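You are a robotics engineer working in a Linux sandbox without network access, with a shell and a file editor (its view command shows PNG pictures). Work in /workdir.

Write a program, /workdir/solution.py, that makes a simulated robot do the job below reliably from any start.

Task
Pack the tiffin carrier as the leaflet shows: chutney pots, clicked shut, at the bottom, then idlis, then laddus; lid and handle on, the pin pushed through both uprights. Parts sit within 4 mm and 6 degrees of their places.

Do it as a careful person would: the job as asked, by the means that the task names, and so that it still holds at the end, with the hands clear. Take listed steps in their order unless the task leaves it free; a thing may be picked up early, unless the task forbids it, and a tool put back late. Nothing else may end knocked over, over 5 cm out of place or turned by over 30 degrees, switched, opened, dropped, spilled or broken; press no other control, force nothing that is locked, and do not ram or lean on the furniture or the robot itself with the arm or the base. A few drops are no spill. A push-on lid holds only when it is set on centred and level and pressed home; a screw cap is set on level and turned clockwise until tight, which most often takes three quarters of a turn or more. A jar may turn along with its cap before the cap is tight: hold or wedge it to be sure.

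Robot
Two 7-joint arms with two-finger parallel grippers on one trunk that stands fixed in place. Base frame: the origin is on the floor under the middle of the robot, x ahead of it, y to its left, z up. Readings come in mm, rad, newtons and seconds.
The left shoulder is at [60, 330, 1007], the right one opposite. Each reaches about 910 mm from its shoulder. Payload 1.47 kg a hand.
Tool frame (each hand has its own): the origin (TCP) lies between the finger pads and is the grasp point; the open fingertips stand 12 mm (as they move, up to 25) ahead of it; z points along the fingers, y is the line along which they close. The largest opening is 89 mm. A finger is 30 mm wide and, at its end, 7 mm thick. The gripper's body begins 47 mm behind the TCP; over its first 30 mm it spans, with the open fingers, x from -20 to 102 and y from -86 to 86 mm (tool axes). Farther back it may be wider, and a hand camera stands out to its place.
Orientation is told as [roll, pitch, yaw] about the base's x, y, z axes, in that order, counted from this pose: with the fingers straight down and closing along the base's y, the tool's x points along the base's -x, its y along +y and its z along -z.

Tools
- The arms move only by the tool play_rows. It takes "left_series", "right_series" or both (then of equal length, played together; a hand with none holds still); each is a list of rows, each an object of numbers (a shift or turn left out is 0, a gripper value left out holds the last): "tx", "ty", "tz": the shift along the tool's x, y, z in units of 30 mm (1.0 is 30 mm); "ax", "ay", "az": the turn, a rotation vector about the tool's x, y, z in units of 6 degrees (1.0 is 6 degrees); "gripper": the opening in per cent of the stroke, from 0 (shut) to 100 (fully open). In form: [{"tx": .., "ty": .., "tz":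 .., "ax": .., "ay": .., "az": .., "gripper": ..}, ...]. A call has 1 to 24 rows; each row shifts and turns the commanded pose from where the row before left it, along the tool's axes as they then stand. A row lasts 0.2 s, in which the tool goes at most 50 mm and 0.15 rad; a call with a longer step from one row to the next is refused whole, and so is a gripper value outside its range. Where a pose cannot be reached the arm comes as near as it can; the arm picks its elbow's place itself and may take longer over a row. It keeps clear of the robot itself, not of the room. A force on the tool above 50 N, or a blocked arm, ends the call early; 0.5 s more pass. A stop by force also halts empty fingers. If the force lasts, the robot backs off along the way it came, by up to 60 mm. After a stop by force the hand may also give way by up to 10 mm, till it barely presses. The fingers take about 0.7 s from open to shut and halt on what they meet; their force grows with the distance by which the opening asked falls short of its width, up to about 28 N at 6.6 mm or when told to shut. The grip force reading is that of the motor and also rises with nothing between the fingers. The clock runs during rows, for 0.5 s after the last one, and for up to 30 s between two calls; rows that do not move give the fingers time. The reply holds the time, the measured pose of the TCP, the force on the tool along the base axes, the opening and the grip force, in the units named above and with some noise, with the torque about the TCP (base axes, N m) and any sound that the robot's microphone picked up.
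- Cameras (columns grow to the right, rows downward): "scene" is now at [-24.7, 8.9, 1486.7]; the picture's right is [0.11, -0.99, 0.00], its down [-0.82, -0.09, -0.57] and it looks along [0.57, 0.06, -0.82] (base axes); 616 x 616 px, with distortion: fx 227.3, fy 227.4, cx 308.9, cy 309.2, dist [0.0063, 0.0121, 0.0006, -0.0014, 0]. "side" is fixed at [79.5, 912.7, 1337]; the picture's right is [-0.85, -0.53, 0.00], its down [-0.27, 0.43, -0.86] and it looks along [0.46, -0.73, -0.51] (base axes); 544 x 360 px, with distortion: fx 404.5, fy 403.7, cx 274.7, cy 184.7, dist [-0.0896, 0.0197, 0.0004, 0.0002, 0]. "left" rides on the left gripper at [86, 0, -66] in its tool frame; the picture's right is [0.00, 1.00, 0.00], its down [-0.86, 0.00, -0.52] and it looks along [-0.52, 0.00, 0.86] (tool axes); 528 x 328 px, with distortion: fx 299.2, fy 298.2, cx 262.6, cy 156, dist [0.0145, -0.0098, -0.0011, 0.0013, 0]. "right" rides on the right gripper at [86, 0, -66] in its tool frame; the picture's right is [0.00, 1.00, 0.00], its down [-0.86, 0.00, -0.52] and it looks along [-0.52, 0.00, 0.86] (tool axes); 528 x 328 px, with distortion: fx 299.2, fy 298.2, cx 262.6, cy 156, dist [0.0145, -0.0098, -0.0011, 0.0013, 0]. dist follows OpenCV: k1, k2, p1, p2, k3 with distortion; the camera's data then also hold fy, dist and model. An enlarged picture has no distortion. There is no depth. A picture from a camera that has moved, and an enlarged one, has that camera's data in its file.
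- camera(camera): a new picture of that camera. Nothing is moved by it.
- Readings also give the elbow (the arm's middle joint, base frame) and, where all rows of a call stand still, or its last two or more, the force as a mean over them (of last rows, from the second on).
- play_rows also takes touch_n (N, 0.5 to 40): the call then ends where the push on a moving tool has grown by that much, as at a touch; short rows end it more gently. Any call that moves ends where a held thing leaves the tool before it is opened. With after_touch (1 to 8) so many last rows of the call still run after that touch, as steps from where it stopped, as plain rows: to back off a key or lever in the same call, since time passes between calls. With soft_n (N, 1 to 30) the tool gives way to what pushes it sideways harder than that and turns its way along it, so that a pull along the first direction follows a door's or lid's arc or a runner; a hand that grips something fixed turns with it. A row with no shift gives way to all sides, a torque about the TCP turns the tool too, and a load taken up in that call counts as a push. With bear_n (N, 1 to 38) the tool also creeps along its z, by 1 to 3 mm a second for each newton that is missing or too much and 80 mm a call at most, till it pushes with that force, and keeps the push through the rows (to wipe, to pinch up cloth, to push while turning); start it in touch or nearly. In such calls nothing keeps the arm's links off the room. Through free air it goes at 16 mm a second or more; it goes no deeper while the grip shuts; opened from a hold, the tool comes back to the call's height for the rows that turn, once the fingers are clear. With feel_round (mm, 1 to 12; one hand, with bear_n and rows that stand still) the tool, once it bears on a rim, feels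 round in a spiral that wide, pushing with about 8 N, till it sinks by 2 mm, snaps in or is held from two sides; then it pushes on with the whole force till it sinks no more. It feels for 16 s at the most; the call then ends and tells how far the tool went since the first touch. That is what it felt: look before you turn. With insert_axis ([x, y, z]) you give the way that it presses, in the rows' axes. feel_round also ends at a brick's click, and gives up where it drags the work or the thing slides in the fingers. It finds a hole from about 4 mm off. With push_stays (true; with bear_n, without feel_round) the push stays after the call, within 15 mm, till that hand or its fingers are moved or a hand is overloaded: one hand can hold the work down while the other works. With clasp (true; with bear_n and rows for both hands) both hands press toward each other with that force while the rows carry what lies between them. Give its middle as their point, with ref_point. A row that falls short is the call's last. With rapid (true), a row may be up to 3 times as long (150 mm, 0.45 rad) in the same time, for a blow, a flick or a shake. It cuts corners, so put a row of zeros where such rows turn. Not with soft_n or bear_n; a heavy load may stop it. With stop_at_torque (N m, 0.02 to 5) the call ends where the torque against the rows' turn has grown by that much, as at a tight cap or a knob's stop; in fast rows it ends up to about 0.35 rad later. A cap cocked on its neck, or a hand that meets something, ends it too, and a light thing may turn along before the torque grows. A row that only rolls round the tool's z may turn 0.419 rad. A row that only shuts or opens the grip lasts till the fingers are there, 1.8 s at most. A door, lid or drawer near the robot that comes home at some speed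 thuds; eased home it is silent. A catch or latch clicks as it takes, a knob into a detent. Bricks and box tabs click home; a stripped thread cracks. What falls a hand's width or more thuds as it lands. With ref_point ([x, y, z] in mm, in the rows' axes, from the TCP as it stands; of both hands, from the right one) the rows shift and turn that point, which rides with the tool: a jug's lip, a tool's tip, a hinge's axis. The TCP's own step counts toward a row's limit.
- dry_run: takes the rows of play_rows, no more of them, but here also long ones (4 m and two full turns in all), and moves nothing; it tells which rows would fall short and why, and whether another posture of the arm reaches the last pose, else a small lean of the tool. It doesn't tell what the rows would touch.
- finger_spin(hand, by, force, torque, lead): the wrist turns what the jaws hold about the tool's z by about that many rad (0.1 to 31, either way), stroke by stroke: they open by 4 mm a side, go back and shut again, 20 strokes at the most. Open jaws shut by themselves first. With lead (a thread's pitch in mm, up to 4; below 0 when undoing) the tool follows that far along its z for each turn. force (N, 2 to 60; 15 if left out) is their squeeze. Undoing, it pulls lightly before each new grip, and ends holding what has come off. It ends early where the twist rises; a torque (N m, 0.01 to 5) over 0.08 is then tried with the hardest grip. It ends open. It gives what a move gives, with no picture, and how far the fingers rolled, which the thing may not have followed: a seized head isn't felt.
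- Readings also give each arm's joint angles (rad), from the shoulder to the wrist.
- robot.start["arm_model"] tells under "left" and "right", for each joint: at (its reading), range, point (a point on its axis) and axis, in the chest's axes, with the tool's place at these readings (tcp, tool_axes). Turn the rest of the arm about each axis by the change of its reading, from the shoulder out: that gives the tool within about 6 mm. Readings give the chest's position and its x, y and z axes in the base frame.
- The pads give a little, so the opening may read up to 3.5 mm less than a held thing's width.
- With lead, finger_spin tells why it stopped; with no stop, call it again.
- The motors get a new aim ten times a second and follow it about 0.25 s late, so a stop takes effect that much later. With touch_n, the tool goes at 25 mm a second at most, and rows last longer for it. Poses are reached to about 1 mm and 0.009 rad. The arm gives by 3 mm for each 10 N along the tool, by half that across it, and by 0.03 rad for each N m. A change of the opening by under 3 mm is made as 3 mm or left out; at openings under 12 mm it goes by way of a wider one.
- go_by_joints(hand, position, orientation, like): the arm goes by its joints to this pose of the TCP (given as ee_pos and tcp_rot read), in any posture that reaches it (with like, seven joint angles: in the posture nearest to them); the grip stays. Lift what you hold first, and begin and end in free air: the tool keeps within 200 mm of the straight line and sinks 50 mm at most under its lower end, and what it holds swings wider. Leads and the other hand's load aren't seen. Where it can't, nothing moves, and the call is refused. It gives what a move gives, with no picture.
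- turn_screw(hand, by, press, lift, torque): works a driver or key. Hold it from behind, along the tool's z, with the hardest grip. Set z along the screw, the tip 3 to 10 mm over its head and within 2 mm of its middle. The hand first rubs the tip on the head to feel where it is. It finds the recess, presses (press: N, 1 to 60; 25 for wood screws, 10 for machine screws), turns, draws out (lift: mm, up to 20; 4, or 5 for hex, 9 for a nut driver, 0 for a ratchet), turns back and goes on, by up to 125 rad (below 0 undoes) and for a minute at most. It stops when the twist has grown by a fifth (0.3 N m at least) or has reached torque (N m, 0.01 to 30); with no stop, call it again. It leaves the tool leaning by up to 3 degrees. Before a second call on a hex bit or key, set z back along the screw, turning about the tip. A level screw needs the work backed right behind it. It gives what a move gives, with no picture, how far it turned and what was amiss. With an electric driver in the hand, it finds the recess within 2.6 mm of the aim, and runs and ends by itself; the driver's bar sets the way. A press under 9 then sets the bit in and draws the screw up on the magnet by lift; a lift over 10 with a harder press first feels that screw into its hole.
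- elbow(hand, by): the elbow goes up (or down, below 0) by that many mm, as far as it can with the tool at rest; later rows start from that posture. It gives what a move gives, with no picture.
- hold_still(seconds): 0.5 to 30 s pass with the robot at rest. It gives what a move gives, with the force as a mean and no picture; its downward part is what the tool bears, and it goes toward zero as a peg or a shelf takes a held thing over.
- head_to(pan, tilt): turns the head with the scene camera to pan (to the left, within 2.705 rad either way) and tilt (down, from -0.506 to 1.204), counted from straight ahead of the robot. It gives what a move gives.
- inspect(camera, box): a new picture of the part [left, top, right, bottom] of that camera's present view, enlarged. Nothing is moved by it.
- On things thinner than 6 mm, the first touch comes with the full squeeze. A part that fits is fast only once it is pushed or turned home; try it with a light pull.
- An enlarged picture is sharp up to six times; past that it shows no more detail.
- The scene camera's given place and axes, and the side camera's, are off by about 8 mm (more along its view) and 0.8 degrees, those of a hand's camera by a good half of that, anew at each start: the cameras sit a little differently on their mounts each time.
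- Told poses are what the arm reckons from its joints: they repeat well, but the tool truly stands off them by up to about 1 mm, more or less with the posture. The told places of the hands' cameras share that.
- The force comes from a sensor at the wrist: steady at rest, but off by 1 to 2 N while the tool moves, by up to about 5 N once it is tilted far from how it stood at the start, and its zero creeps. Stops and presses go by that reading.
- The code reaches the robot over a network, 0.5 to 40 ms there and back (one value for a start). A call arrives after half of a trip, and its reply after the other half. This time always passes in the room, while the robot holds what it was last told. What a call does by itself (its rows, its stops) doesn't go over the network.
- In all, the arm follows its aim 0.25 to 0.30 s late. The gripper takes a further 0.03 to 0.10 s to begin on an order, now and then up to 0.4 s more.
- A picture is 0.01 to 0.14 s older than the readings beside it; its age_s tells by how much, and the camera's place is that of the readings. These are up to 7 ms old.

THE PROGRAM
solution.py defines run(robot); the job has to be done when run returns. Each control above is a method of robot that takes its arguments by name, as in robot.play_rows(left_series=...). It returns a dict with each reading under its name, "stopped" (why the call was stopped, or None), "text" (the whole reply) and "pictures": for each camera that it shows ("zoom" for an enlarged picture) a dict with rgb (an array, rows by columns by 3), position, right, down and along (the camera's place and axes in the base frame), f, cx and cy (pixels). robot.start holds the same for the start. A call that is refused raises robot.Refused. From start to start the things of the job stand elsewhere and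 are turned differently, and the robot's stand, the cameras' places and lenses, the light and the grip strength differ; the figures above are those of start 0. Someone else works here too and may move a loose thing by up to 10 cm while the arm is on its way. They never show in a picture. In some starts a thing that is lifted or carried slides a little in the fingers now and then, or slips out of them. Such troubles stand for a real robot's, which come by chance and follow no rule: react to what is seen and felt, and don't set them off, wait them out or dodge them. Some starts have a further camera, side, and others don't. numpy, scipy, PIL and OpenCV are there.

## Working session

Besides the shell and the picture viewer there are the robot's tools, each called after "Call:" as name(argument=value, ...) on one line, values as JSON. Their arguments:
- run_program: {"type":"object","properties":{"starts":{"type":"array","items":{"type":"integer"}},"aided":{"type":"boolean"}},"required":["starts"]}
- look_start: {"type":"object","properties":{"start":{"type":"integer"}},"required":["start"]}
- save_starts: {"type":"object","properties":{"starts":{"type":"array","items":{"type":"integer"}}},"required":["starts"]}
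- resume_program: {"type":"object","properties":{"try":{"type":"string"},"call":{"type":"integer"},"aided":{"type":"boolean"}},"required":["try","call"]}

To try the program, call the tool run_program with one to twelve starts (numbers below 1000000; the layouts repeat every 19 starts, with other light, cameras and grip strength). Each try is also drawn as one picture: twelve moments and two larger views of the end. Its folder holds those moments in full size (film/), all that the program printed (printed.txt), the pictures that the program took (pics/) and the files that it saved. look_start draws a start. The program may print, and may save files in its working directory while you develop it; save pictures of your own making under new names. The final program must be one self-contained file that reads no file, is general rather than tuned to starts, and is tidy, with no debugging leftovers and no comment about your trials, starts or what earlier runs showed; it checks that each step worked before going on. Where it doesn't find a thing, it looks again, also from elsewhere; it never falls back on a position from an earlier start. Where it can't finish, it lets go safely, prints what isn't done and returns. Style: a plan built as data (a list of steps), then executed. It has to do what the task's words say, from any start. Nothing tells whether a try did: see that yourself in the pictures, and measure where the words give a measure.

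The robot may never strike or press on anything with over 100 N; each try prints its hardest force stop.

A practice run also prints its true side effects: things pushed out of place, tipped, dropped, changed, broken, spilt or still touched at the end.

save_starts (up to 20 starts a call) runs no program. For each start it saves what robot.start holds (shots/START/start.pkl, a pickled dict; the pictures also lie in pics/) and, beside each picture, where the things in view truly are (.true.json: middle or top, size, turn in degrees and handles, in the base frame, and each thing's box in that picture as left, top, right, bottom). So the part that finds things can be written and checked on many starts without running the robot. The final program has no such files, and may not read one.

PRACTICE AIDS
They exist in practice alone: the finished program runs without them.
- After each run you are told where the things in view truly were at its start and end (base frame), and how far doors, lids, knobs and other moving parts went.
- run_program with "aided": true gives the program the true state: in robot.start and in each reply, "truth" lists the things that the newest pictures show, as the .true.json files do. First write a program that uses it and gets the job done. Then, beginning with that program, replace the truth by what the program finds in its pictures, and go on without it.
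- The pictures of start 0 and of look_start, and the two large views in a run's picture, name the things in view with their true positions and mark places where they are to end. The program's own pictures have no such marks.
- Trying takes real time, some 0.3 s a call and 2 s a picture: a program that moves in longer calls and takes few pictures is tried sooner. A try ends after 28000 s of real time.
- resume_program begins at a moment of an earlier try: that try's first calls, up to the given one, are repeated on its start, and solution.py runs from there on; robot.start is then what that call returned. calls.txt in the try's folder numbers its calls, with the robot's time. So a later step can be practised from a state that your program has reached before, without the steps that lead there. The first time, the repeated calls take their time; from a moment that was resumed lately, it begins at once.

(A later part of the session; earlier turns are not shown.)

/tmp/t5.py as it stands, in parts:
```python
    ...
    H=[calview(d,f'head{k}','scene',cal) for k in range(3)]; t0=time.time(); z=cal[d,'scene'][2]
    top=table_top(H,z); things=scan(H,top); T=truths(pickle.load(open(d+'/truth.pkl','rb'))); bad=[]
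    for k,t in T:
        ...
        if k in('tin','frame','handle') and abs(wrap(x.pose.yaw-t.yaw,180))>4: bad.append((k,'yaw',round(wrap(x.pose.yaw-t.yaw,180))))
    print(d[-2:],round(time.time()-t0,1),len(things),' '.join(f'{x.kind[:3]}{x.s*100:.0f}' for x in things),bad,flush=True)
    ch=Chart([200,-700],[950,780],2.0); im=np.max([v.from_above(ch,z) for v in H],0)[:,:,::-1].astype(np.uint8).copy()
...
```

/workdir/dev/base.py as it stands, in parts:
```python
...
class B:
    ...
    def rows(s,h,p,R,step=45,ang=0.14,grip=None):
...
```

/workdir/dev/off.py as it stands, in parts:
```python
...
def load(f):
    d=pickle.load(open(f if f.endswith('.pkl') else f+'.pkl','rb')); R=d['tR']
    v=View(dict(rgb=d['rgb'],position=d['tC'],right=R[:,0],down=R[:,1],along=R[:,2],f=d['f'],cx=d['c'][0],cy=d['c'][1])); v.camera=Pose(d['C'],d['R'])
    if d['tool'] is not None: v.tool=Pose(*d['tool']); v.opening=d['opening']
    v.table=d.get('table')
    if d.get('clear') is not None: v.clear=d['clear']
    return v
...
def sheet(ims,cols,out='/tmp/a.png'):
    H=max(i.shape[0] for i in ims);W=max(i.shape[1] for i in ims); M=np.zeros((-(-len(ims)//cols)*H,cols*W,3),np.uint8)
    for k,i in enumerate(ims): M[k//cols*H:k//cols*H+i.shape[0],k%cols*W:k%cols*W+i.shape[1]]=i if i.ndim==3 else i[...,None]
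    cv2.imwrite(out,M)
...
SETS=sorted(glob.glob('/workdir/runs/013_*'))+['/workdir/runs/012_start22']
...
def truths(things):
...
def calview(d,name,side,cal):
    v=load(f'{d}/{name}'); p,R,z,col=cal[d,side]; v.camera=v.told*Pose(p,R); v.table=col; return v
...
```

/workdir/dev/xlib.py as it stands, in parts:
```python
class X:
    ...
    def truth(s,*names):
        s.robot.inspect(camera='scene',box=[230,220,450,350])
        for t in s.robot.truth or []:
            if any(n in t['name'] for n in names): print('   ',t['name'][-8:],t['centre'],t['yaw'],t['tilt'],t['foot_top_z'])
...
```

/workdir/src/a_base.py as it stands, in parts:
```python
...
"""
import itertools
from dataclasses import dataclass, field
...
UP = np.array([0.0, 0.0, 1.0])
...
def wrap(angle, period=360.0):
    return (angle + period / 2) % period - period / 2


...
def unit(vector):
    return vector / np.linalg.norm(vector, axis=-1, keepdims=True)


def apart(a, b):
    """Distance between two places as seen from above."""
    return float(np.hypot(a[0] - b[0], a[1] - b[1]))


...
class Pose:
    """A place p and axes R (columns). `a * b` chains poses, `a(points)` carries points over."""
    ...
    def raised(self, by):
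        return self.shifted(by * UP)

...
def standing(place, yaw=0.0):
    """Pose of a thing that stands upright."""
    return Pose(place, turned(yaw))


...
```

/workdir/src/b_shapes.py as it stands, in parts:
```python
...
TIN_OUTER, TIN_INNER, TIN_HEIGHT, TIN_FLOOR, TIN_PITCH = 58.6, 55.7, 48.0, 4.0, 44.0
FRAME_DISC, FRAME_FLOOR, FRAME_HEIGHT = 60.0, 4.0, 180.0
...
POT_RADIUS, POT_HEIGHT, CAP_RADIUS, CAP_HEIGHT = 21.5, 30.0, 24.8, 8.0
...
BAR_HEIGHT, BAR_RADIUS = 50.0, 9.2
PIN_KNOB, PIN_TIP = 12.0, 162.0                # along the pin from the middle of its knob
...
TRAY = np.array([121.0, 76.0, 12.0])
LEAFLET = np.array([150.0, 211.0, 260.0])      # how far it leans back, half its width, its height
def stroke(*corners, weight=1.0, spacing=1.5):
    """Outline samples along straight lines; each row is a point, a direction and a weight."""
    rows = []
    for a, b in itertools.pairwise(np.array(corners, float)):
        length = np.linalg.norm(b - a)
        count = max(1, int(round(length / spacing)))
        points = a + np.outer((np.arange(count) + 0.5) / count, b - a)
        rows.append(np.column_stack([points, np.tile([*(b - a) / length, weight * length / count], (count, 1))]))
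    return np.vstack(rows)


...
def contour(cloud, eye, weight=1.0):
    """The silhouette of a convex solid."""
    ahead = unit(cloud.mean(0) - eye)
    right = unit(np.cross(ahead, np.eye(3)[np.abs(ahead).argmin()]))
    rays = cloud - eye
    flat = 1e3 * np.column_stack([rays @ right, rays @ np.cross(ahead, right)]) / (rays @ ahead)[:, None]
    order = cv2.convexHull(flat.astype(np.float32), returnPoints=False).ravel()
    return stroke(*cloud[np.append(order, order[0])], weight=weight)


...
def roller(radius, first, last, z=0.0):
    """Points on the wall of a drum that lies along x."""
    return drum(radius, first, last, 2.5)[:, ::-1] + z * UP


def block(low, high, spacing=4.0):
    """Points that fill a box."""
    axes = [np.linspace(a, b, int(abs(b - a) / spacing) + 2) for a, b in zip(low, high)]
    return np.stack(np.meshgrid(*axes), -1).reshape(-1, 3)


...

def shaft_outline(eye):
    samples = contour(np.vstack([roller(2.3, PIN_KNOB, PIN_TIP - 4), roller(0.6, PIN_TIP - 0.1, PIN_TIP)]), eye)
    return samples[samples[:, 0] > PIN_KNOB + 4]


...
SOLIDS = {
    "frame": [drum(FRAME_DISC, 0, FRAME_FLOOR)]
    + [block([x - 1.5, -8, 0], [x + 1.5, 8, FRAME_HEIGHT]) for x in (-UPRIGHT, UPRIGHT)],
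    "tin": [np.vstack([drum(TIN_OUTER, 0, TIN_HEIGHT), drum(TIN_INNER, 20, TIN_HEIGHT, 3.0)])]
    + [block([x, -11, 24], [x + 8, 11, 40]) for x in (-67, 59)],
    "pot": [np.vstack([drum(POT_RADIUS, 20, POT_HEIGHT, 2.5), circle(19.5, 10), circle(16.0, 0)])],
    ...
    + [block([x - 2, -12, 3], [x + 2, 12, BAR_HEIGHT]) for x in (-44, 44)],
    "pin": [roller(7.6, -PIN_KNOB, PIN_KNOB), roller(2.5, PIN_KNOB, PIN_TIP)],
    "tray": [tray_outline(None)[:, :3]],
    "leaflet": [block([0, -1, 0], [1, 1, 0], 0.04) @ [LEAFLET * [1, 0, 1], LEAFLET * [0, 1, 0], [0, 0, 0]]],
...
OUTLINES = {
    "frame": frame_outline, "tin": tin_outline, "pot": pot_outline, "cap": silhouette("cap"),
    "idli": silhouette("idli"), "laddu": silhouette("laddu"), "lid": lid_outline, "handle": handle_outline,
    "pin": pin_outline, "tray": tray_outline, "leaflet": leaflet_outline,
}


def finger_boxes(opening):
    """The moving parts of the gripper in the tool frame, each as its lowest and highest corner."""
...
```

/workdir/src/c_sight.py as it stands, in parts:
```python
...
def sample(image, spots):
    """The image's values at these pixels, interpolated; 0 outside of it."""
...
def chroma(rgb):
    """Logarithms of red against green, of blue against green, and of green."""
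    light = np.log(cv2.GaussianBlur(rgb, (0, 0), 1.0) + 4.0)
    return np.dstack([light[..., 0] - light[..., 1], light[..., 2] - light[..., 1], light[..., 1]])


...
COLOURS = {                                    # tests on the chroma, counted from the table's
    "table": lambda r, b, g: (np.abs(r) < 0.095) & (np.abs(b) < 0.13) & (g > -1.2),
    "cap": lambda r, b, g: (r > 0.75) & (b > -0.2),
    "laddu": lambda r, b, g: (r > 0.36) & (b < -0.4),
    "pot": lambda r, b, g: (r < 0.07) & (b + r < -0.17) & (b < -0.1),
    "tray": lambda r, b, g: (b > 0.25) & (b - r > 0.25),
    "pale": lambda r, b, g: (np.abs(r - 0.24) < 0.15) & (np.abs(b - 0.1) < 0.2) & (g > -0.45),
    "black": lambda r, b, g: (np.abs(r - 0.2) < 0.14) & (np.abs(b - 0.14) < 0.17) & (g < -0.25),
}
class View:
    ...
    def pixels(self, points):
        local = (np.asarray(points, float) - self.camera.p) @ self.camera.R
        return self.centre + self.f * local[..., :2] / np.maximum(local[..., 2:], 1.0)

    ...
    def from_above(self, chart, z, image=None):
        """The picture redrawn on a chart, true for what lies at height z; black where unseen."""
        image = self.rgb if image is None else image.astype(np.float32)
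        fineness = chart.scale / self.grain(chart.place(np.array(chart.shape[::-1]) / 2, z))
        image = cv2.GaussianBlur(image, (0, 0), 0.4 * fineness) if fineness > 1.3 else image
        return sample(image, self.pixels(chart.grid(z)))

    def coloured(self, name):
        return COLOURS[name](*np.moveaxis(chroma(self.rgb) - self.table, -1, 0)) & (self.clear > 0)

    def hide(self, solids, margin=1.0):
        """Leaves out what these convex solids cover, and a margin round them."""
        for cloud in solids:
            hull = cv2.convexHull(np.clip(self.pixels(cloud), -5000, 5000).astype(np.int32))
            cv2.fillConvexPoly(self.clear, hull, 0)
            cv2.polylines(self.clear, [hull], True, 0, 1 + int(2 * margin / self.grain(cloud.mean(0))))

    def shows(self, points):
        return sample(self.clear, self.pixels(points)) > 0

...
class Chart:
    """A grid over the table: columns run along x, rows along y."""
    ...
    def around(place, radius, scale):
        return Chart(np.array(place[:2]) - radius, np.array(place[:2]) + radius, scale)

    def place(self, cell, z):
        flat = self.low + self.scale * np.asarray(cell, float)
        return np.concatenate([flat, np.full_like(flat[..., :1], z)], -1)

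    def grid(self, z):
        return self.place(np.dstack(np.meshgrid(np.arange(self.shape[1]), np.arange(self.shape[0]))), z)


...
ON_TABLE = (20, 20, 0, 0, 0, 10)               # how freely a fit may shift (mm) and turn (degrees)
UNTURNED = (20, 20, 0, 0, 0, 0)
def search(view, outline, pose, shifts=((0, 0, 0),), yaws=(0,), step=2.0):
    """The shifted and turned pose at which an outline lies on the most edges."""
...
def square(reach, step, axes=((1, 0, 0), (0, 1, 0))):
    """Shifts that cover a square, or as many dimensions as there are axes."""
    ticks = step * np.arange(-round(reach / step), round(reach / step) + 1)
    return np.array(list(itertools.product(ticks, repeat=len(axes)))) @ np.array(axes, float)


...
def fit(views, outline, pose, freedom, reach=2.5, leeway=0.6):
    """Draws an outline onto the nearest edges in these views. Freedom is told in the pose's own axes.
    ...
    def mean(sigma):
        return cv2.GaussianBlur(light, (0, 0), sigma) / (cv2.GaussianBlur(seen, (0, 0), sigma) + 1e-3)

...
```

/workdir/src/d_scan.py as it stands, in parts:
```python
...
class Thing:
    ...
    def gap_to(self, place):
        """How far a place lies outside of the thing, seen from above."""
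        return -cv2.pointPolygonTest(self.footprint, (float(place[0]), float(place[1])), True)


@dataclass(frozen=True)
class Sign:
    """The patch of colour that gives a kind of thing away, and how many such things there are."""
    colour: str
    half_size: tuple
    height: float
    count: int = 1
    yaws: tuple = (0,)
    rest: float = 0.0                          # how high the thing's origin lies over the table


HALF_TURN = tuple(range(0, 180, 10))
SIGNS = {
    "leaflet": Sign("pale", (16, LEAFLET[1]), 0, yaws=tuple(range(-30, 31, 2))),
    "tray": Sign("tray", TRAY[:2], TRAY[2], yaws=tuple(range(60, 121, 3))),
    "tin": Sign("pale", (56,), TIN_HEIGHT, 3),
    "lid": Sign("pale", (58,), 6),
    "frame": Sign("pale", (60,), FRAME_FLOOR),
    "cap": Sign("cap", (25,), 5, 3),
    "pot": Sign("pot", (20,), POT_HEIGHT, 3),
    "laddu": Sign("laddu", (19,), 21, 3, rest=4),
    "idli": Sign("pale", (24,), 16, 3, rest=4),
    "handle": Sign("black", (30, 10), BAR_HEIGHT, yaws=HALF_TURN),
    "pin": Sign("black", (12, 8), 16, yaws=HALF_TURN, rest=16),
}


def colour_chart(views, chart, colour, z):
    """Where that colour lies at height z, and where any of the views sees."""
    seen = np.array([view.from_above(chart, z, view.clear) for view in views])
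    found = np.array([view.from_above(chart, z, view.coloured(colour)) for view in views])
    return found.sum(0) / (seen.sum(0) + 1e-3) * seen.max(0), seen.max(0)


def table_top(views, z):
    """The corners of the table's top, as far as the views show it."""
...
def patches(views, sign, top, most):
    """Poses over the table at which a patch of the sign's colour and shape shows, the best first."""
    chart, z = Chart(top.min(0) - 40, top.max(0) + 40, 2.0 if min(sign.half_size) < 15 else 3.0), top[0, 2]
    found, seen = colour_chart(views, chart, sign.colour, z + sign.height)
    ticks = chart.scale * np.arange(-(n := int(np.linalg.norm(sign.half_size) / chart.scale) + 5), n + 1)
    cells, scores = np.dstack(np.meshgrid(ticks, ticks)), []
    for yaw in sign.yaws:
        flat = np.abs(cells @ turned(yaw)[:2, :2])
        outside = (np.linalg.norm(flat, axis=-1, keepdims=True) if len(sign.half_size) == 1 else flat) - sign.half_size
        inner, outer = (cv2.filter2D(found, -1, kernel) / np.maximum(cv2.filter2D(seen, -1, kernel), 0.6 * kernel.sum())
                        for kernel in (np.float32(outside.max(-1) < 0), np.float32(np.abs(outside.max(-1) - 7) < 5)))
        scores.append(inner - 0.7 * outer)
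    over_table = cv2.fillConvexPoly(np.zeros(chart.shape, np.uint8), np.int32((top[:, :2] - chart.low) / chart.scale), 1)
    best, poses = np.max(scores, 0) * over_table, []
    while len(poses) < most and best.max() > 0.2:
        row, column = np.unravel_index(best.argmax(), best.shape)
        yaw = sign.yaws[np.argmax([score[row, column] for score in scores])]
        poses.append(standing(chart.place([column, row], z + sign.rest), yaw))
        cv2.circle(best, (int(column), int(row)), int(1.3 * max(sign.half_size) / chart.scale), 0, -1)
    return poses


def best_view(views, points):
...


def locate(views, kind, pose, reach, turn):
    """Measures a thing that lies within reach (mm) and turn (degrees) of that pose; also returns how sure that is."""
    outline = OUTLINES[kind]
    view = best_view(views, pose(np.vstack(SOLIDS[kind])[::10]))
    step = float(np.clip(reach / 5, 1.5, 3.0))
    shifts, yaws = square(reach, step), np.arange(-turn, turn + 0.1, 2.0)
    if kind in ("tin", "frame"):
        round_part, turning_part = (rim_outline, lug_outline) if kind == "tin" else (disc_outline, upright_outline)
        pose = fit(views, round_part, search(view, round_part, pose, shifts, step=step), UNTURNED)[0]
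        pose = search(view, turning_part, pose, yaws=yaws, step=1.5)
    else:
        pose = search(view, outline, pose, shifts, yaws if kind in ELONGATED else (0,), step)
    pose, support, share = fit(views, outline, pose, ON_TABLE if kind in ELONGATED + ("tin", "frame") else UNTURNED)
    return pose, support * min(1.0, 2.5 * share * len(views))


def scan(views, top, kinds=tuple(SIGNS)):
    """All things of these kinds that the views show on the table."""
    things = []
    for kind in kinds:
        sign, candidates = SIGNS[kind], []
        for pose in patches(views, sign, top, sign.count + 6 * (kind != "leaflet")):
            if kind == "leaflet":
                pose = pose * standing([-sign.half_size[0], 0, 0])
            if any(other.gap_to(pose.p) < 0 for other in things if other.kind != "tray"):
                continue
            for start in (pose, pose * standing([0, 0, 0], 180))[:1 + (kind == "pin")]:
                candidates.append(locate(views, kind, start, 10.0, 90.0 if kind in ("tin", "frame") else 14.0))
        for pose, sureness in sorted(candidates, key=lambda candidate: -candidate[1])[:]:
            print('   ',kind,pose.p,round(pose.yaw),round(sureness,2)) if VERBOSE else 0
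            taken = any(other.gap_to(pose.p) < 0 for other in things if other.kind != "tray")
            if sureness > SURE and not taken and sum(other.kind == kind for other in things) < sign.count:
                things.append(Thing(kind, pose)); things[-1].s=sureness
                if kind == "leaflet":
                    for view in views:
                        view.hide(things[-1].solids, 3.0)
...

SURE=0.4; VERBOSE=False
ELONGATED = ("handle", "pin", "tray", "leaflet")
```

View /tmp/a.png

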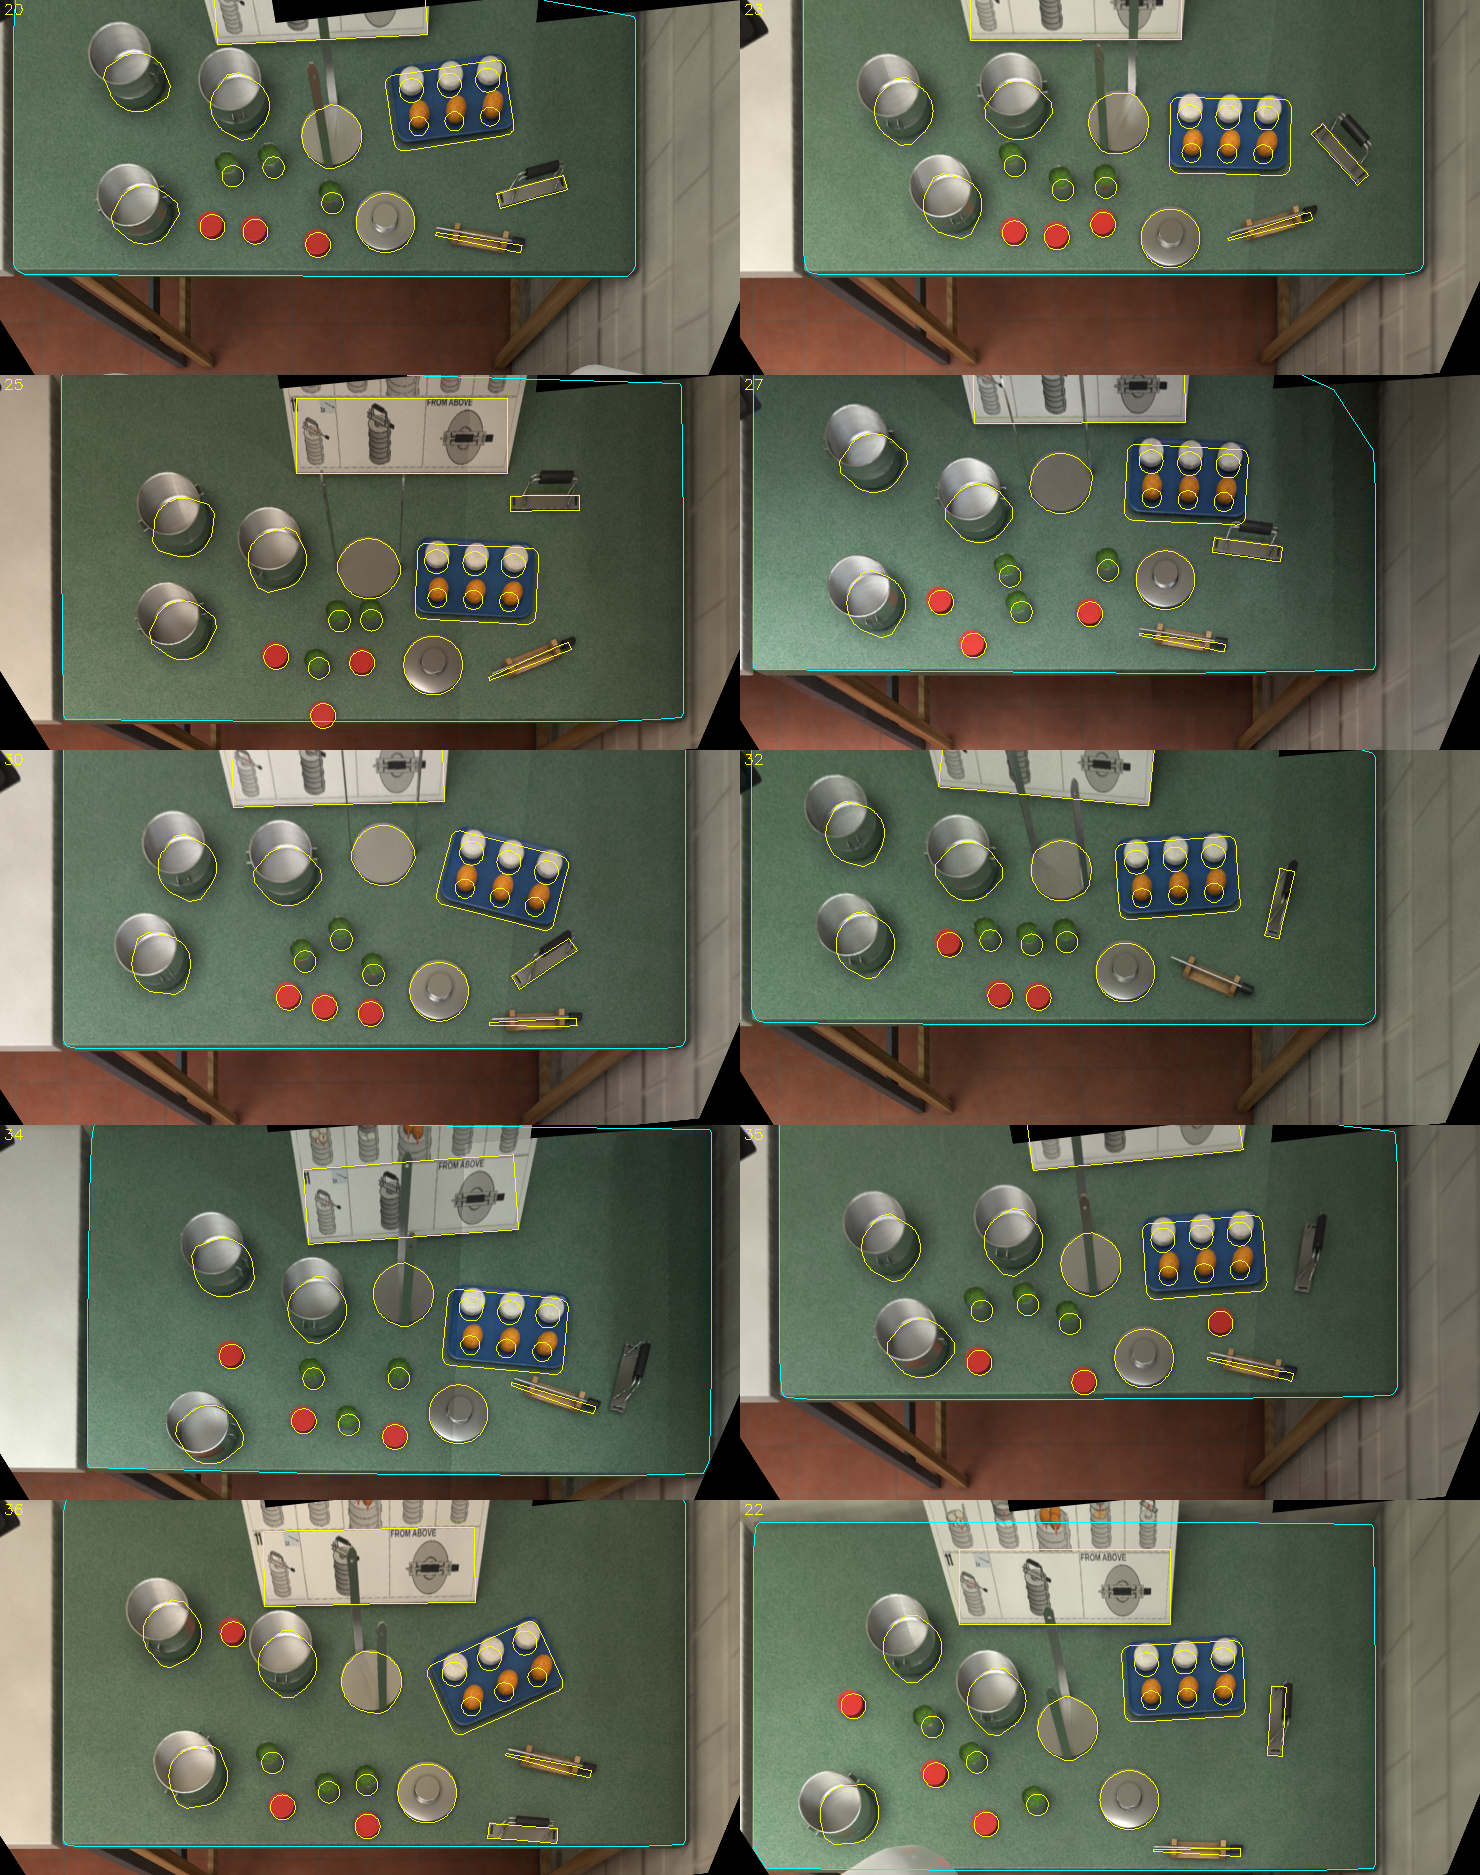

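```bash
cd /workdir && python3 - <<'E'
s=open('src/d_scan.py').read()
i=s.index("@dataclass(frozen=True)"); j=s.index("def colour_chart")
s=s[:i]+'''@dataclass(frozen=True)
class Sign:
    """The patch of colour that gives a kind of thing away."""
    colour: str
    half_size: tuple                           # a radius, or half a length and half a width
    height: float
    count: int = 1                             # how many such things there are
    yaws: tuple = (0,)                         # how the patch may be turned
    doubt: tuple = (8.0, 0.0)                  # how far off (mm, degrees) the patch may tell the pose
    origin: tuple = (0, 0, 0)                  # the thing's origin, from the table under the patch
    sure: float = 0.5                          # the share of its outline that has to lie on edges


SIGNS = {
    "leaflet": Sign("pale", (16, LEAFLET[1]), 0, yaws=tuple(range(-30, 31, 2)), doubt=(10, 2), origin=(-16, 0, 0)),
    "tray": Sign("tray", TRAY[:2], TRAY[2], yaws=tuple(range(0, 180, 4)), doubt=(8, 4), sure=0.2),
    "tin": Sign("pale", (56,), TIN_HEIGHT, 3, doubt=(12, 90), sure=0.45),
    "lid": Sign("pale", (58,), 6, doubt=(12, 0)),
    "frame": Sign("pale", (60,), FRAME_FLOOR, doubt=(12, 90)),
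    "cap": Sign("cap", (25,), 5, 3),
    "laddu": Sign("laddu", (19,), 21, 3, origin=(0, 0, 4)),
    "pot": Sign("pot", (20,), POT_HEIGHT, 3, doubt=(5, 0), sure=0.25),
    "idli": Sign("pale", (24,), 16, 3, origin=(0, 0, 4), sure=0.65),
    "handle": Sign("black", (30, 10), BAR_HEIGHT, yaws=tuple(range(0, 180, 10)), doubt=(27, 12)),
    "pin": Sign("black", (9,), 16, doubt=(9, 180), origin=(0, 0, 16), sure=0.45),
}


'''+s[j:]
s=s.replace("poses.append(standing(chart.place([column, row], z + sign.rest), yaw))","poses.append(standing(chart.place([column, row], z), yaw) * Pose(sign.origin))")
i=s.index("def locate")
s=s[:i]+'''def locate(views, kind, pose, reach, turn):
    """Measures a thing that lies within reach (mm) and turn (degrees) of that pose; also returns how sure that is."""
    outline, view = OUTLINES[kind], best_view(views, pose(np.vstack(SOLIDS[kind])[::10]))
    step = float(np.clip(reach / 5, 1.5, 3.0))
    shifts, yaws = square(reach, step), np.arange(-turn, turn + 0.1, 2.0)
    if kind in TWO_PARTS:
        round_part, turning_part = TWO_PARTS[kind]
        pose = fit(views, round_part, search(view, round_part, pose, shifts, step=step), UNTURNED)[0]
        pose = search(view, turning_part, pose, yaws=yaws, step=1.5)
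    else:
        pose = search(view, outline, pose, shifts, (0,) if kind in ROUND else yaws, step)
    pose, support, share = fit(views, outline, pose, UNTURNED if kind in ROUND else ON_TABLE)
    return pose, support * min(1.0, 2.5 * share * len(views))


def scan(views, top, kinds=tuple(SIGNS)):
    """All things of these kinds that the views show on the table."""
    def vacant(pose):
        return all(other.gap_to(pose.p) > 0 for other in things if other.kind != "tray")

    things = []
    for kind in kinds:
        sign, found = SIGNS[kind], 0
        guesses = filter(vacant, patches(views, sign, top, sign.count + (6 if sign.colour in ("pale", "black") else 1)))
        for pose, sureness in sorted((locate(views, kind, guess, *sign.doubt) for guess in guesses), key=lambda c: -c[1]):
            if sureness > sign.sure and vacant(pose) and found < sign.count:
                things.append(Thing(kind, pose)); things[-1].s=sureness
                found += 1
                if kind == "leaflet":
                    for view in views:
                        view.hide(things[-1].solids, 3.0)
            elif vacant(pose): REJ[kind]=max(REJ.get(kind,0),round(sureness,2))
    return things
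REJ={}
'''
open('src/d_scan.py','w').write(s)
s=open('src/b_shapes.py').read()
s=s.replace('''"leaflet": leaflet_outline,
}
''','''"leaflet": leaflet_outline,
}
TWO_PARTS = {"tin": (rim_outline, lug_outline), "frame": (disc_outline, upright_outline)}
ROUND = ("pot", "cap", "idli", "laddu", "lid")
''')
s=s.replace('''    ahead = unit(cloud.mean(0) - eye)
    right = unit(np.cross(ahead, np.eye(3)[np.abs(ahead).argmin()]))
    rays = cloud - eye
    flat = 1e3 * np.column_stack([rays @ right, rays @ np.cross(ahead, right)]) / (rays @ ahead)[:, None]
    order = cv2.convexHull(flat.astype(np.float32), returnPoints=False).ravel()
    return stroke(*cloud[np.append(order, order[0])], weight=weight)''','''    ahead = unit(cloud.mean(0) - eye)
    right = unit(np.cross(ahead, np.eye(3)[np.abs(ahead).argmin()]))
    rays = cloud - eye
    flat = 1e3 * np.column_stack([rays @ right, rays @ np.cross(ahead, right)]) / (rays @ ahead)[:, None]
    order = cv2.convexHull(flat.astype(np.float32), returnPoints=False).ravel()
    return stroke(*cloud[np.append(order, order[0])], weight=weight)''')
s=s.replace('''    rows = []
    for a, b in itertools.pairwise(np.array(corners, float)):
        length = np.linalg.norm(b - a)
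        count = max(1, int(round(length / spacing)))
        points = a + np.outer((np.arange(count) + 0.5) / count, b - a)
        rows.append(np.column_stack([points, np.tile([*(b - a) / length, weight * length / count], (count, 1))]))
    return np.vstack(rows)''','''    corners = np.array(corners, float)
    lines = np.diff(corners, axis=0)
    lengths = np.linalg.norm(lines, axis=1)
    counts = np.maximum(np.round(lengths / spacing), 1).astype(int)
    line = np.repeat(np.arange(len(lines)), counts)
    share = (np.arange(len(line)) - (np.cumsum(counts) - counts)[line] + 0.5) / counts[line]
    return np.column_stack([corners[line] + share[:, None] * lines[line], unit(lines)[line], weight * (lengths / counts)[line]])''')
open('src/b_shapes.py','w').write(s)
s=open('src/c_sight.py').read()
s=s.replace('''    def coloured(self, name):
        return COLOURS[name](*np.moveaxis(chroma(self.rgb) - self.table, -1, 0)) & (self.clear > 0)''','''    @functools.cached_property
    def tints(self):
        return np.moveaxis(chroma(self.rgb) - self.table, -1, 0)

    def coloured(self, name):
        return COLOURS[name](*self.tints) & (self.clear > 0)''')
s=s.replace('''        return sample(image, self.pixels(chart.grid(z)))''','''        return sample(image, self.pixels(chart.grid(z)))''')
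open('src/c_sight.py','w').write(s)
s=open('src/a_base.py').read()
s=s.replace("import itertools","import functools\nimport itertools")
open('src/a_base.py','w').write(s)
E
sed -i "s/,bad,flush=True)/,bad,{k:v for k,v in REJ.items() if v>0.25},flush=True); REJ.clear()/; s/f'{x.kind\[:3\]}{x.s\*100:.0f}' for x in things/f'{x.kind[:3]}{x.s*100:.0f}' for x in things if x.s<.7/" /tmp/t5.py; python3 /tmp/t5.py; python3 -m cProfile -s tottime /tmp/t5.py 20 | head -20
```

```text
20 13.2 21 tra55 pot52 pot51 pot47 [] {'leaflet': np.float64(0.4), 'tin': np.float64(0.42), 'lid': np.float64(0.43), 'frame': np.float64(0.55), 'idli': np.float64(0.33), 'handle': np.float64(0.35), 'pin': np.float64(0.39)}
23 11.3 21 tra64 pot62 pot53 pot41 [] {'leaflet': np.float64(0.58), 'tin': np.float64(0.41), 'lid': np.float64(0.52), 'idli': np.float64(0.3), 'pin': np.float64(0.41)}
25 14.9 21 tra38 tin69 pot59 pot46 pot40 pin61 [] {'leaflet': np.float64(0.66), 'tin': np.float64(0.42), 'lid': np.float64(0.45), 'idli': np.float64(0.31), 'pin': np.float64(0.41)}
27 14.2 21 tra54 tin69 tin66 tin66 pot57 pot53 pot52 pin66 [] {'leaflet': np.float64(0.75), 'tin': np.float64(0.49), 'lid': np.float64(0.56), 'frame': np.float64(0.26), 'idli': np.float64(0.38), 'handle': np.float64(0.34), 'pin': np.float64(0.45)}
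30 11.5 21 tra55 tin69 pot59 pot46 pot45 [] {'tin': np.float64(0.45), 'lid': np.float64(0.53), 'pin': np.float64(0.39)}
32 10.4 21 tra42 tin67 tin58 fra69 pot51 pot48 pot41 han56 [] {'leaflet': np.float64(0.43), 'tin': np.float64(0.43), 'lid': np.float64(0.44), 'pin': np.float64(0.51)}
34 13.4 20 tra55 tin67 tin66 lid61 pot50 pot49 pot44 [('handle', array([ 448., -468.,  740.]))] {'leaflet': np.float64(0.56), 'tin': np.float64(0.29), 'lid': np.float64(0.43), 'handle': np.float64(0.27), 'pin': np.float64(0.44)}
35 11.8 20 tra47 pot55 pot52 pot48 [('handle', array([ 677., -357.,  740.]))] {'leaflet': np.float64(0.41), 'tin': np.float64(0.44), 'lid': np.float64(0.6), 'idli': np.float64(0.34), 'pin': np.float64(0.34)}
36 10.9 21 tra51 pot49 pot47 pot46 [] {'tin': np.float64(0.39), 'lid': np.float64(0.31), 'idli': np.float64(0.31), 'handle': np.float64(0.27), 'pin': np.float64(0.42)}
22 11.4 21 tra54 pot57 pot54 pot52 han67 pin64 [] {'tin': np.float64(0.34), 'lid': np.float64(0.45), 'handle': np.float64(0.27), 'pin': np.float64(0.39)}
20 15.3 21 tra55 pot52 pot51 pot47 [] {'leaflet': np.float64(0.4), 'tin': np.float64(0.42), 'lid': np.float64(0.43), 'frame': np.float64(0.55), 'idli': np.float64(0.33), 'handle': np.float64(0.35), 'pin': np.float64(0.39)}
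         8914958 function calls (8852257 primitive calls) in 16.036 seconds

   Ordered by: internal time

   ncalls  tottime  percall  cumtime  percall filename:lineno(function)
      408    2.698    0.007    2.698    0.007 {filter2D}
    51261    1.158    0.000    3.130    0.000 <string>:266(stroke)
    11967    1.131    0.000    1.135    0.000 <string>:558(pixels)
   147113    0.648    0.000    0.648    0.000 {method 'reduce' of 'numpy.ufunc' objects}
     7281    0.586    0.000    0.586    0.000 {remap}
    90749    0.585    0.000    0.864    0.000 function_base.py:26(linspace)
   144512    0.561    0.000    0.786    0.000 _shape_base_impl.py:628(column_stack)
       69    0.558    0.008    9.537    0.138 <string>:642(search)
    87927    0.513    0.000    2.080    0.000 <string>:277(circle)
     3195    0.438    0.000    1.271    0.000 <string>:596(contrast)
   113645    0.405    0.000    0.702    0.000 _linalg.py:2623(norm)
     4796    0.270    0.000    3.658    0.001 <string>:318(slab)
     4413    0.264    0.000    0.264    0.000 {convexHull}
    51261    0.230    0.000    0.267    0.000 _function_base_impl.py:1391(diff)
```

```bash
cd /workdir && cat > /tmp/t6.py <<'E'
exec(open('/workdir/dev/off.py').read())
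cal=pickle.load(open('/tmp/cal.pkl','rb')); ims=[]
for d in SETS:
    if d[-2:] not in ('34','35','32','22'): continue
    H=[calview(d,f'head{k}','scene',cal) for k in range(3)]; z=cal[d,'scene'][2]; top=table_top(H,z)
    t=[p for k,p in truths(pickle.load(open(d+'/truth.pkl','rb'))) if k=='handle'][0]
    for g in patches(H,SIGNS['handle'],top,7):
        if apart(g.p,t.p)<80: p,s=locate(H,'handle',g,27,12); print(d[-2:],g.p-t.p,round(wrap(g.yaw-t.yaw,180)),p.p-t.p,round(s,2))
    print('true',locate(H,'handle',t.raised(z-740),3,2)[1])
    ch=Chart.around(t.p,110,.7); ims+=[np.clip(H[0].from_above(ch,z+50)[:,:,::-1]*2.5,0,255).astype(np.uint8),(H[0].from_above(ch,z+50,H[0].coloured('black'))*255).astype(np.uint8)]
sheet(ims,4)
E
python3 /tmp/t6.py
```

```text
32 [ 7.  -3.  -1.1] 3 [ 1.6 -2.1 -1.1] 0.56
true 0.5617329672115569
true 0.5346128261421497
true 0.6627964712523358
22 [ 3.  -1.  -0.8] 3 [ 0.6 -1.1 -0.8] 0.67
true 0.6687948527625944
```

View /tmp/a.png

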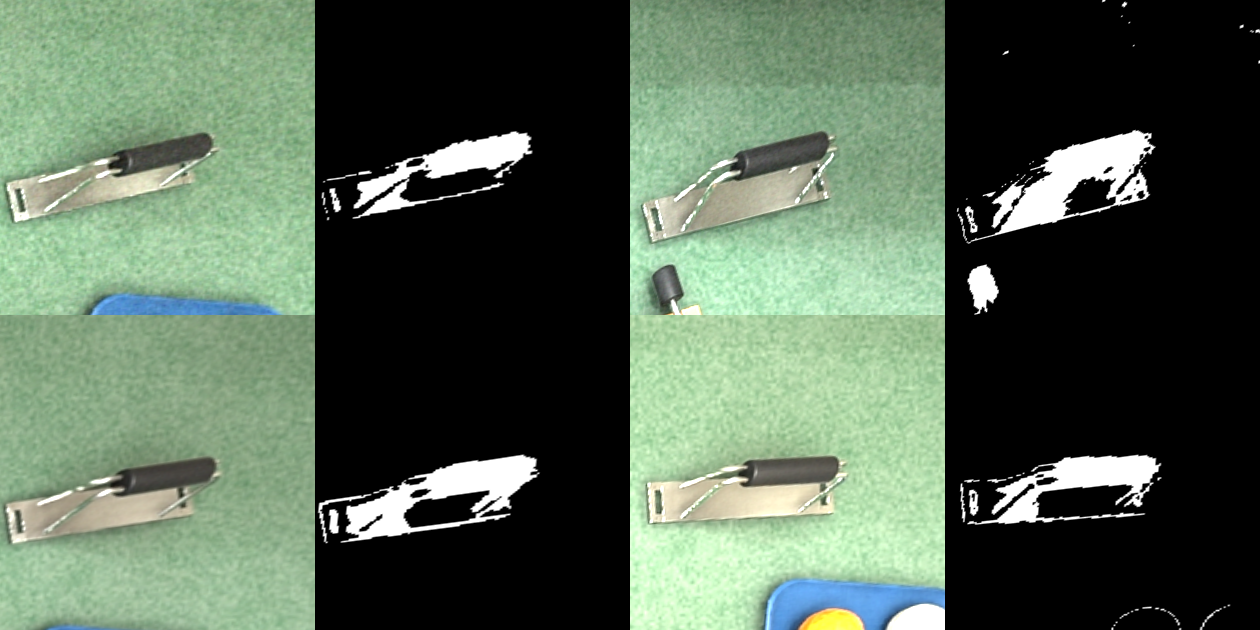

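```bash
cd /workdir && python3 - <<'E'
s=open('src/c_sight.py').read()
s=s.replace('''        return np.moveaxis(chroma(self.rgb) - self.table, -1, 0)
''','''        """The chroma counted from the table's, and the brightness from that of the table nearby."""
        r, b, g = np.moveaxis(chroma(self.rgb) - self.table, -1, 0)
        bare = np.float32(COLOURS["table"](r, b, g))
        light, share = (cv2.blur(cv2.blur(layer, (91, 91)), (61, 61)) for layer in (g * bare, bare))
        return r, b, g - light / (share + 0.005)
''')
open('src/c_sight.py','w').write(s)
E
cat > /tmp/t6.py <<'E'
exec(open('/workdir/dev/off.py').read())
cal=pickle.load(open('/tmp/cal.pkl','rb')); np.set_printoptions(precision=2)
for d in SETS:
    H=[calview(d,f'head{k}','scene',cal) for k in range(3)]; z=cal[d,'scene'][2]
    T=truths(pickle.load(open(d+'/truth.pkl','rb'))); t=[p for k,p in T if k=='handle'][0]
    f=lambda v,P: np.median(sample(np.dstack(v.tints).astype(np.float32),v.pixels(P)),0)
    bar=t(block([-20,-3,52],[20,3,53])); pl=t(block([-55,-12,3],[55,12,3])); o=[f(H[0],bar),f(H[0],pl)]
    if os.path.exists(d+'/handle.pkl'): v=calview(d,'handle','right',cal); o+=[f(v,bar),f(v,pl)]
    print(d[-2:],*o)
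E
python3 /tmp/t6.py
```

```text
20 [ 0.2   0.15 -0.74] [0.24 0.06 0.23] [ 0.19  0.16 -0.67] [ 0.19  0.14 -0.31]
23 [ 0.21  0.18 -0.44] [0.24 0.06 0.09]
25 [ 0.21  0.16 -0.69] [0.23 0.05 0.06] [ 0.18  0.15 -0.63] [ 0.19  0.12 -0.25]
27 [ 0.2   0.17 -0.44] [0.26 0.03 0.15] [ 0.2   0.15 -0.71] [ 0.2   0.13 -0.3 ]
30 [ 0.22  0.17 -0.8 ] [0.23 0.07 0.1 ] [ 0.19  0.17 -0.63] [ 0.18  0.15 -0.33]
32 [ 0.21  0.15 -0.82] [ 0.23  0.09 -0.09] [ 0.19  0.16 -0.6 ] [ 0.19  0.15 -0.19]
34 [ 0.21  0.16 -0.68] [ 0.23  0.07 -0.09]
35 [ 0.22  0.14 -0.8 ] [ 0.24  0.08 -0.02]
36 [ 0.2   0.19 -0.63] [0.23 0.09 0.14] [ 0.18  0.17 -0.46] [ 0.18  0.14 -0.26]
22 [ 0.22  0.15 -0.77] [ 0.24  0.07 -0.04] [ 0.18  0.17 -0.38] [ 0.18  0.15 -0.15]
```

```bash
cd /workdir && python3 - <<'E'
s=open('src/c_sight.py').read()
s=s.replace("(np.abs(b - 0.1) < 0.2) & (g > -0.45)","(np.abs(b - 0.1) < 0.2) & (g > -0.6)").replace("(np.abs(b - 0.14) < 0.17) & (g < -0.25)","(np.abs(b - 0.14) < 0.17) & (g < -0.35)")
open('src/c_sight.py','w').write(s)

s=open('src/d_scan.py').read()
s=s.replace('''    "leaflet": Sign("pale", (16, LEAFLET[1]), 0, yaws=tuple(range(-30, 31, 2)), doubt=(10, 2), origin=(-16, 0, 0)),
    "tray": Sign("tray", TRAY[:2], TRAY[2], yaws=tuple(range(0, 180, 4)), doubt=(8, 4), sure=0.2),
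    "tin": Sign("pale", (56,), TIN_HEIGHT, 3, doubt=(12, 90), sure=0.45),
    "lid": Sign("pale", (58,), 6, doubt=(12, 0)),
    "frame": Sign("pale", (60,), FRAME_FLOOR, doubt=(12, 90)),''','''    "leaflet": Sign("pale", (16, LEAFLET[1]), 0, yaws=tuple(range(-30, 31, 3)), doubt=(10, 2), origin=(-16, 0, 0)),
    "tray": Sign("tray", TRAY[:2], TRAY[2], yaws=tuple(range(0, 180, 6)), doubt=(8, 4), sure=0.2),
    "tin": Sign("pale", (56,), TIN_HEIGHT, 3, doubt=(12, 90)),
    "lid": Sign("pale", (58,), 6, doubt=(12, 0), sure=0.55),
    "frame": Sign("pale", (60,), FRAME_FLOOR, doubt=(12, 90), sure=0.55),''')
s=s.replace('doubt=(27, 12)),','doubt=(15, 10), sure=0.45),').replace('doubt=(9, 180), origin=(0, 0, 16), sure=0.45','doubt=(6, 180), origin=(0, 0, 16), sure=0.5')
i=s.index("def locate")
s=s[:i]+'''def colour_share(views, kind, pose):
    """How much of the thing's telling patch has its colour, as far as it is in view."""
    sign = SIGNS[kind]
    spots = pose(0.6 * square(1.0, 0.25) * [sign.half_size[0], sign.half_size[-1], 0] + sign.height * UP - sign.origin)
    coloured = sum((sample(np.uint8(view.coloured(sign.colour)), view.pixels(spots)) > 0).sum() for view in views)
    return (coloured + 1) / (sum(view.shows(spots).sum() for view in views) + 1)


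def locate(views, kind, pose, reach, turn):
    """Measures a thing that lies within reach (mm) and turn (degrees) of that pose; also returns how sure that is."""
    outline, view = OUTLINES[kind], best_view(views, pose(np.vstack(SOLIDS[kind])[::10]))
    step = float(np.clip(reach / 5, 1.5, 3.0))
    shifts, yaws = square(reach, step), np.arange(-turn, turn + 0.1, 2.0)
    if kind in TWO_PARTS:
        round_part, turning_part = TWO_PARTS[kind]
        pose, support, _ = fit(views, round_part, search(view, round_part, pose, shifts, step=step), UNTURNED)
        if support < 0.4:
            return pose, 0.0
        pose = search(view, turning_part, pose, yaws=yaws, step=1.5)
    else:
        pose = search(view, outline, pose, shifts, (0,) if kind in ROUND else yaws, step)
    pose, support, share = fit(views, outline, pose, UNTURNED if kind in ROUND else ON_TABLE)
    return pose, support * min(1.0, 4 * share * len(views), 4 * colour_share(views, kind, pose))


def scan(views, top, wanted, known=()):
    """The things that the views show over top, besides the known ones; wanted tells how many of each kind."""
    def vacant(pose):
        return all(other.gap_to(pose.p) > 0 for other in [*known, *things]
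                   if other.kind != "tray" and (other.kind != "tin" or pose_kind not in SMALL))

    things = []
    for pose_kind, count in wanted.items():
        sign = SIGNS[pose_kind]
        guesses = patches(views, sign, top, count + (7 if sign.colour in ("pale", "black") else 1)) if count else []
        found = [locate(views, pose_kind, guess, *sign.doubt) for guess in guesses if vacant(guess)]
        for pose, sureness in sorted(found, key=lambda candidate: -candidate[1]):
            if sureness > sign.sure and count and vacant(pose):
                things.append(Thing(pose_kind, pose)); things[-1].s=sureness
                count -= 1
                for view in views if pose_kind == "leaflet" else ():
                    view.hide(things[-1].solids, 3.0)
            elif vacant(pose): REJ[pose_kind]=max(REJ.get(pose_kind,0),round(float(sureness),2))
    return things
REJ={}
'''
s=s.replace("pose_kind","kind")
open('src/d_scan.py','w').write(s)
s=open('src/b_shapes.py').read()
s=s.replace('''ROUND = ("pot", "cap", "idli", "laddu", "lid")''','''FOOD = ("idli", "laddu")
SMALL = ("pot", "cap", *FOOD)
ROUND = (*SMALL, "lid")''')
s=s.replace('''def shaft_outline(eye):
    samples = contour(np.vstack([roller(2.3, PIN_KNOB, PIN_TIP - 4), roller(0.6, PIN_TIP - 0.1, PIN_TIP)]), eye)''','''def shaft_outline(eye):
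    samples = contour(SOLIDS["pin"][1], eye)''')
s=s.replace('''roller(2.5, PIN_KNOB, PIN_TIP)],''','''
            np.vstack([roller(2.3, PIN_KNOB, PIN_TIP - 4), roller(0.6, PIN_TIP - 0.1, PIN_TIP)])],''').replace("PIN_KNOB, PIN_KNOB), \n","PIN_KNOB, PIN_KNOB),\n")
open('src/b_shapes.py','w').write(s)
E
sed -i "s/things=scan(H,top)/things=scan(H,top,{k:s.count for k,s in SIGNS.items()})/" /tmp/t5.py; python3 /tmp/t5.py
```

```text
20 10.6 21 lea58 tra55 pot52 pot51 pot47 [] {'leaflet': 0.4, 'tin': 0.42, 'lid': 0.43, 'frame': 0.55, 'idli': 0.33, 'pin': 0.38}
23 10.6 20 tra64 pot62 pot53 pot41 [('handle', array([ 640., -422.,  740.]))] {'leaflet': 0.76, 'tin': 0.41, 'lid': 0.52, 'idli': 0.3, 'pin': 0.44}
25 11.7 21 tra38 tin69 pot59 pot46 pot40 pin61 [] {'leaflet': 0.35, 'tin': 0.42, 'lid': 0.45, 'idli': 0.33, 'pin': 0.42}
27 8.8 21 tra54 tin69 tin66 tin66 pot57 pot53 pot52 pin67 [] {'leaflet': 0.34, 'tin': 0.49, 'lid': 0.56, 'idli': 0.38, 'pin': 0.58}
30 7.2 21 tra55 tin69 pot59 pot46 pot45 [] {'leaflet': 0.75, 'tin': 0.45, 'lid': 0.53, 'idli': 0.26, 'pin': 0.4}
32 7.0 20 tra42 tin67 tin58 fra69 pot51 pot48 pot41 han56 [('pin', array([ 488., -159.,  756.]))] {'leaflet': 0.65, 'tin': 0.43, 'lid': 0.44, 'idli': 0.29, 'pin': 0.36}
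34 7.3 21 tra55 tin67 tin66 lid61 pot50 pot49 pot44 han63 [] {'leaflet': 0.27, 'lid': 0.43, 'pin': 0.44}
35 6.8 21 tra47 pot55 pot52 pot48 han66 [] {'leaflet': 0.73, 'tin': 0.44, 'lid': 0.6, 'idli': 0.34, 'pin': 0.35}
36 8.8 21 tra51 pot49 pot47 pot46 [] {'tin': 0.39, 'lid': 0.31, 'idli': 0.31, 'pin': 0.43}
22 10.5 21 tra54 pot57 pot54 pot52 han66 pin61 [] {'tin': 0.31, 'lid': 0.45, 'pin': 0.39}
```

```bash
cd /workdir && python3 - <<'E'
s=open('src/c_sight.py').read()
s=s.replace('''(np.abs(r - 0.2) < 0.14) & (np.abs(b - 0.14) < 0.17) & (g < -0.35)''','''((np.abs(r - 0.2) < 0.15) & (np.abs(b - 0.14) < 0.18)) * np.clip(-2.0 * g, 0, 1)''')
s=s.replace("return COLOURS[name](*self.tints) & (self.clear > 0)","return np.float32(COLOURS[name](*self.tints)) * self.clear")
open('src/c_sight.py','w').write(s)
s=open('src/d_scan.py').read()
s=s.replace("doubt=(10, 2)","doubt=(10, 4)").replace("doubt=(15, 10)","doubt=(21, 12)").replace("doubt=(6, 180)","doubt=(9, 180)")
s=s.replace("(sample(np.uint8(view.coloured(sign.colour)), view.pixels(spots)) > 0).sum()","sample(view.coloured(sign.colour), view.pixels(spots)).sum()")
s=s.replace('''        found = [locate''','''        if VERBOSE and kind in ("handle","pin","leaflet"): print(kind,[(g.p[:2].round(),) for g in guesses if vacant(g)])
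        found = [locate''')+"VERBOSE=False\n"
open('src/d_scan.py','w').write(s)
E
python3 /tmp/t5.py
```

```text
20 12.8 21 lea58 tra55 pot52 pot51 pot47 [] {'leaflet': 0.41, 'tin': 0.42, 'lid': 0.43, 'frame': 0.55, 'idli': 0.33, 'pin': 0.43}
23 12.4 20 tra64 pot62 pot53 pot41 [('handle', array([ 640., -422.,  740.]))] {'leaflet': 0.76, 'tin': 0.41, 'lid': 0.52, 'idli': 0.3, 'pin': 0.41}
25 13.1 21 tra38 tin69 pot59 pot46 pot40 pin61 [] {'leaflet': 0.35, 'tin': 0.42, 'lid': 0.45, 'idli': 0.33, 'pin': 0.41}
27 13.1 21 tra54 tin69 tin66 tin66 pot57 pot53 pot52 pin67 [] {'leaflet': 0.34, 'tin': 0.49, 'lid': 0.56, 'idli': 0.38, 'pin': 0.57}
30 11.0 21 tra55 tin69 pot59 pot46 pot45 [] {'leaflet': 0.75, 'tin': 0.45, 'lid': 0.53, 'idli': 0.26, 'pin': 0.39}
32 11.8 21 tra42 tin67 tin58 fra69 pot51 pot48 pot41 han56 [] {'leaflet': 0.45, 'tin': 0.43, 'lid': 0.44, 'idli': 0.29, 'pin': 0.37}
34 11.9 21 tra55 tin67 tin66 lid61 pot50 pot49 pot44 han63 [] {'leaflet': 0.28, 'lid': 0.43, 'pin': 0.33}
35 11.6 21 tra47 pot55 pot52 pot48 han66 [] {'leaflet': 0.73, 'tin': 0.44, 'lid': 0.6, 'idli': 0.34, 'pin': 0.36}
36 13.4 21 tra51 pot49 pot47 pot46 [] {'leaflet': 0.31, 'tin': 0.39, 'lid': 0.31, 'idli': 0.31, 'pin': 0.36}
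22 13.9 21 tra54 pot57 pot54 pot52 han66 pin64 [] {'tin': 0.31, 'lid': 0.45, 'pin': 0.39}
```

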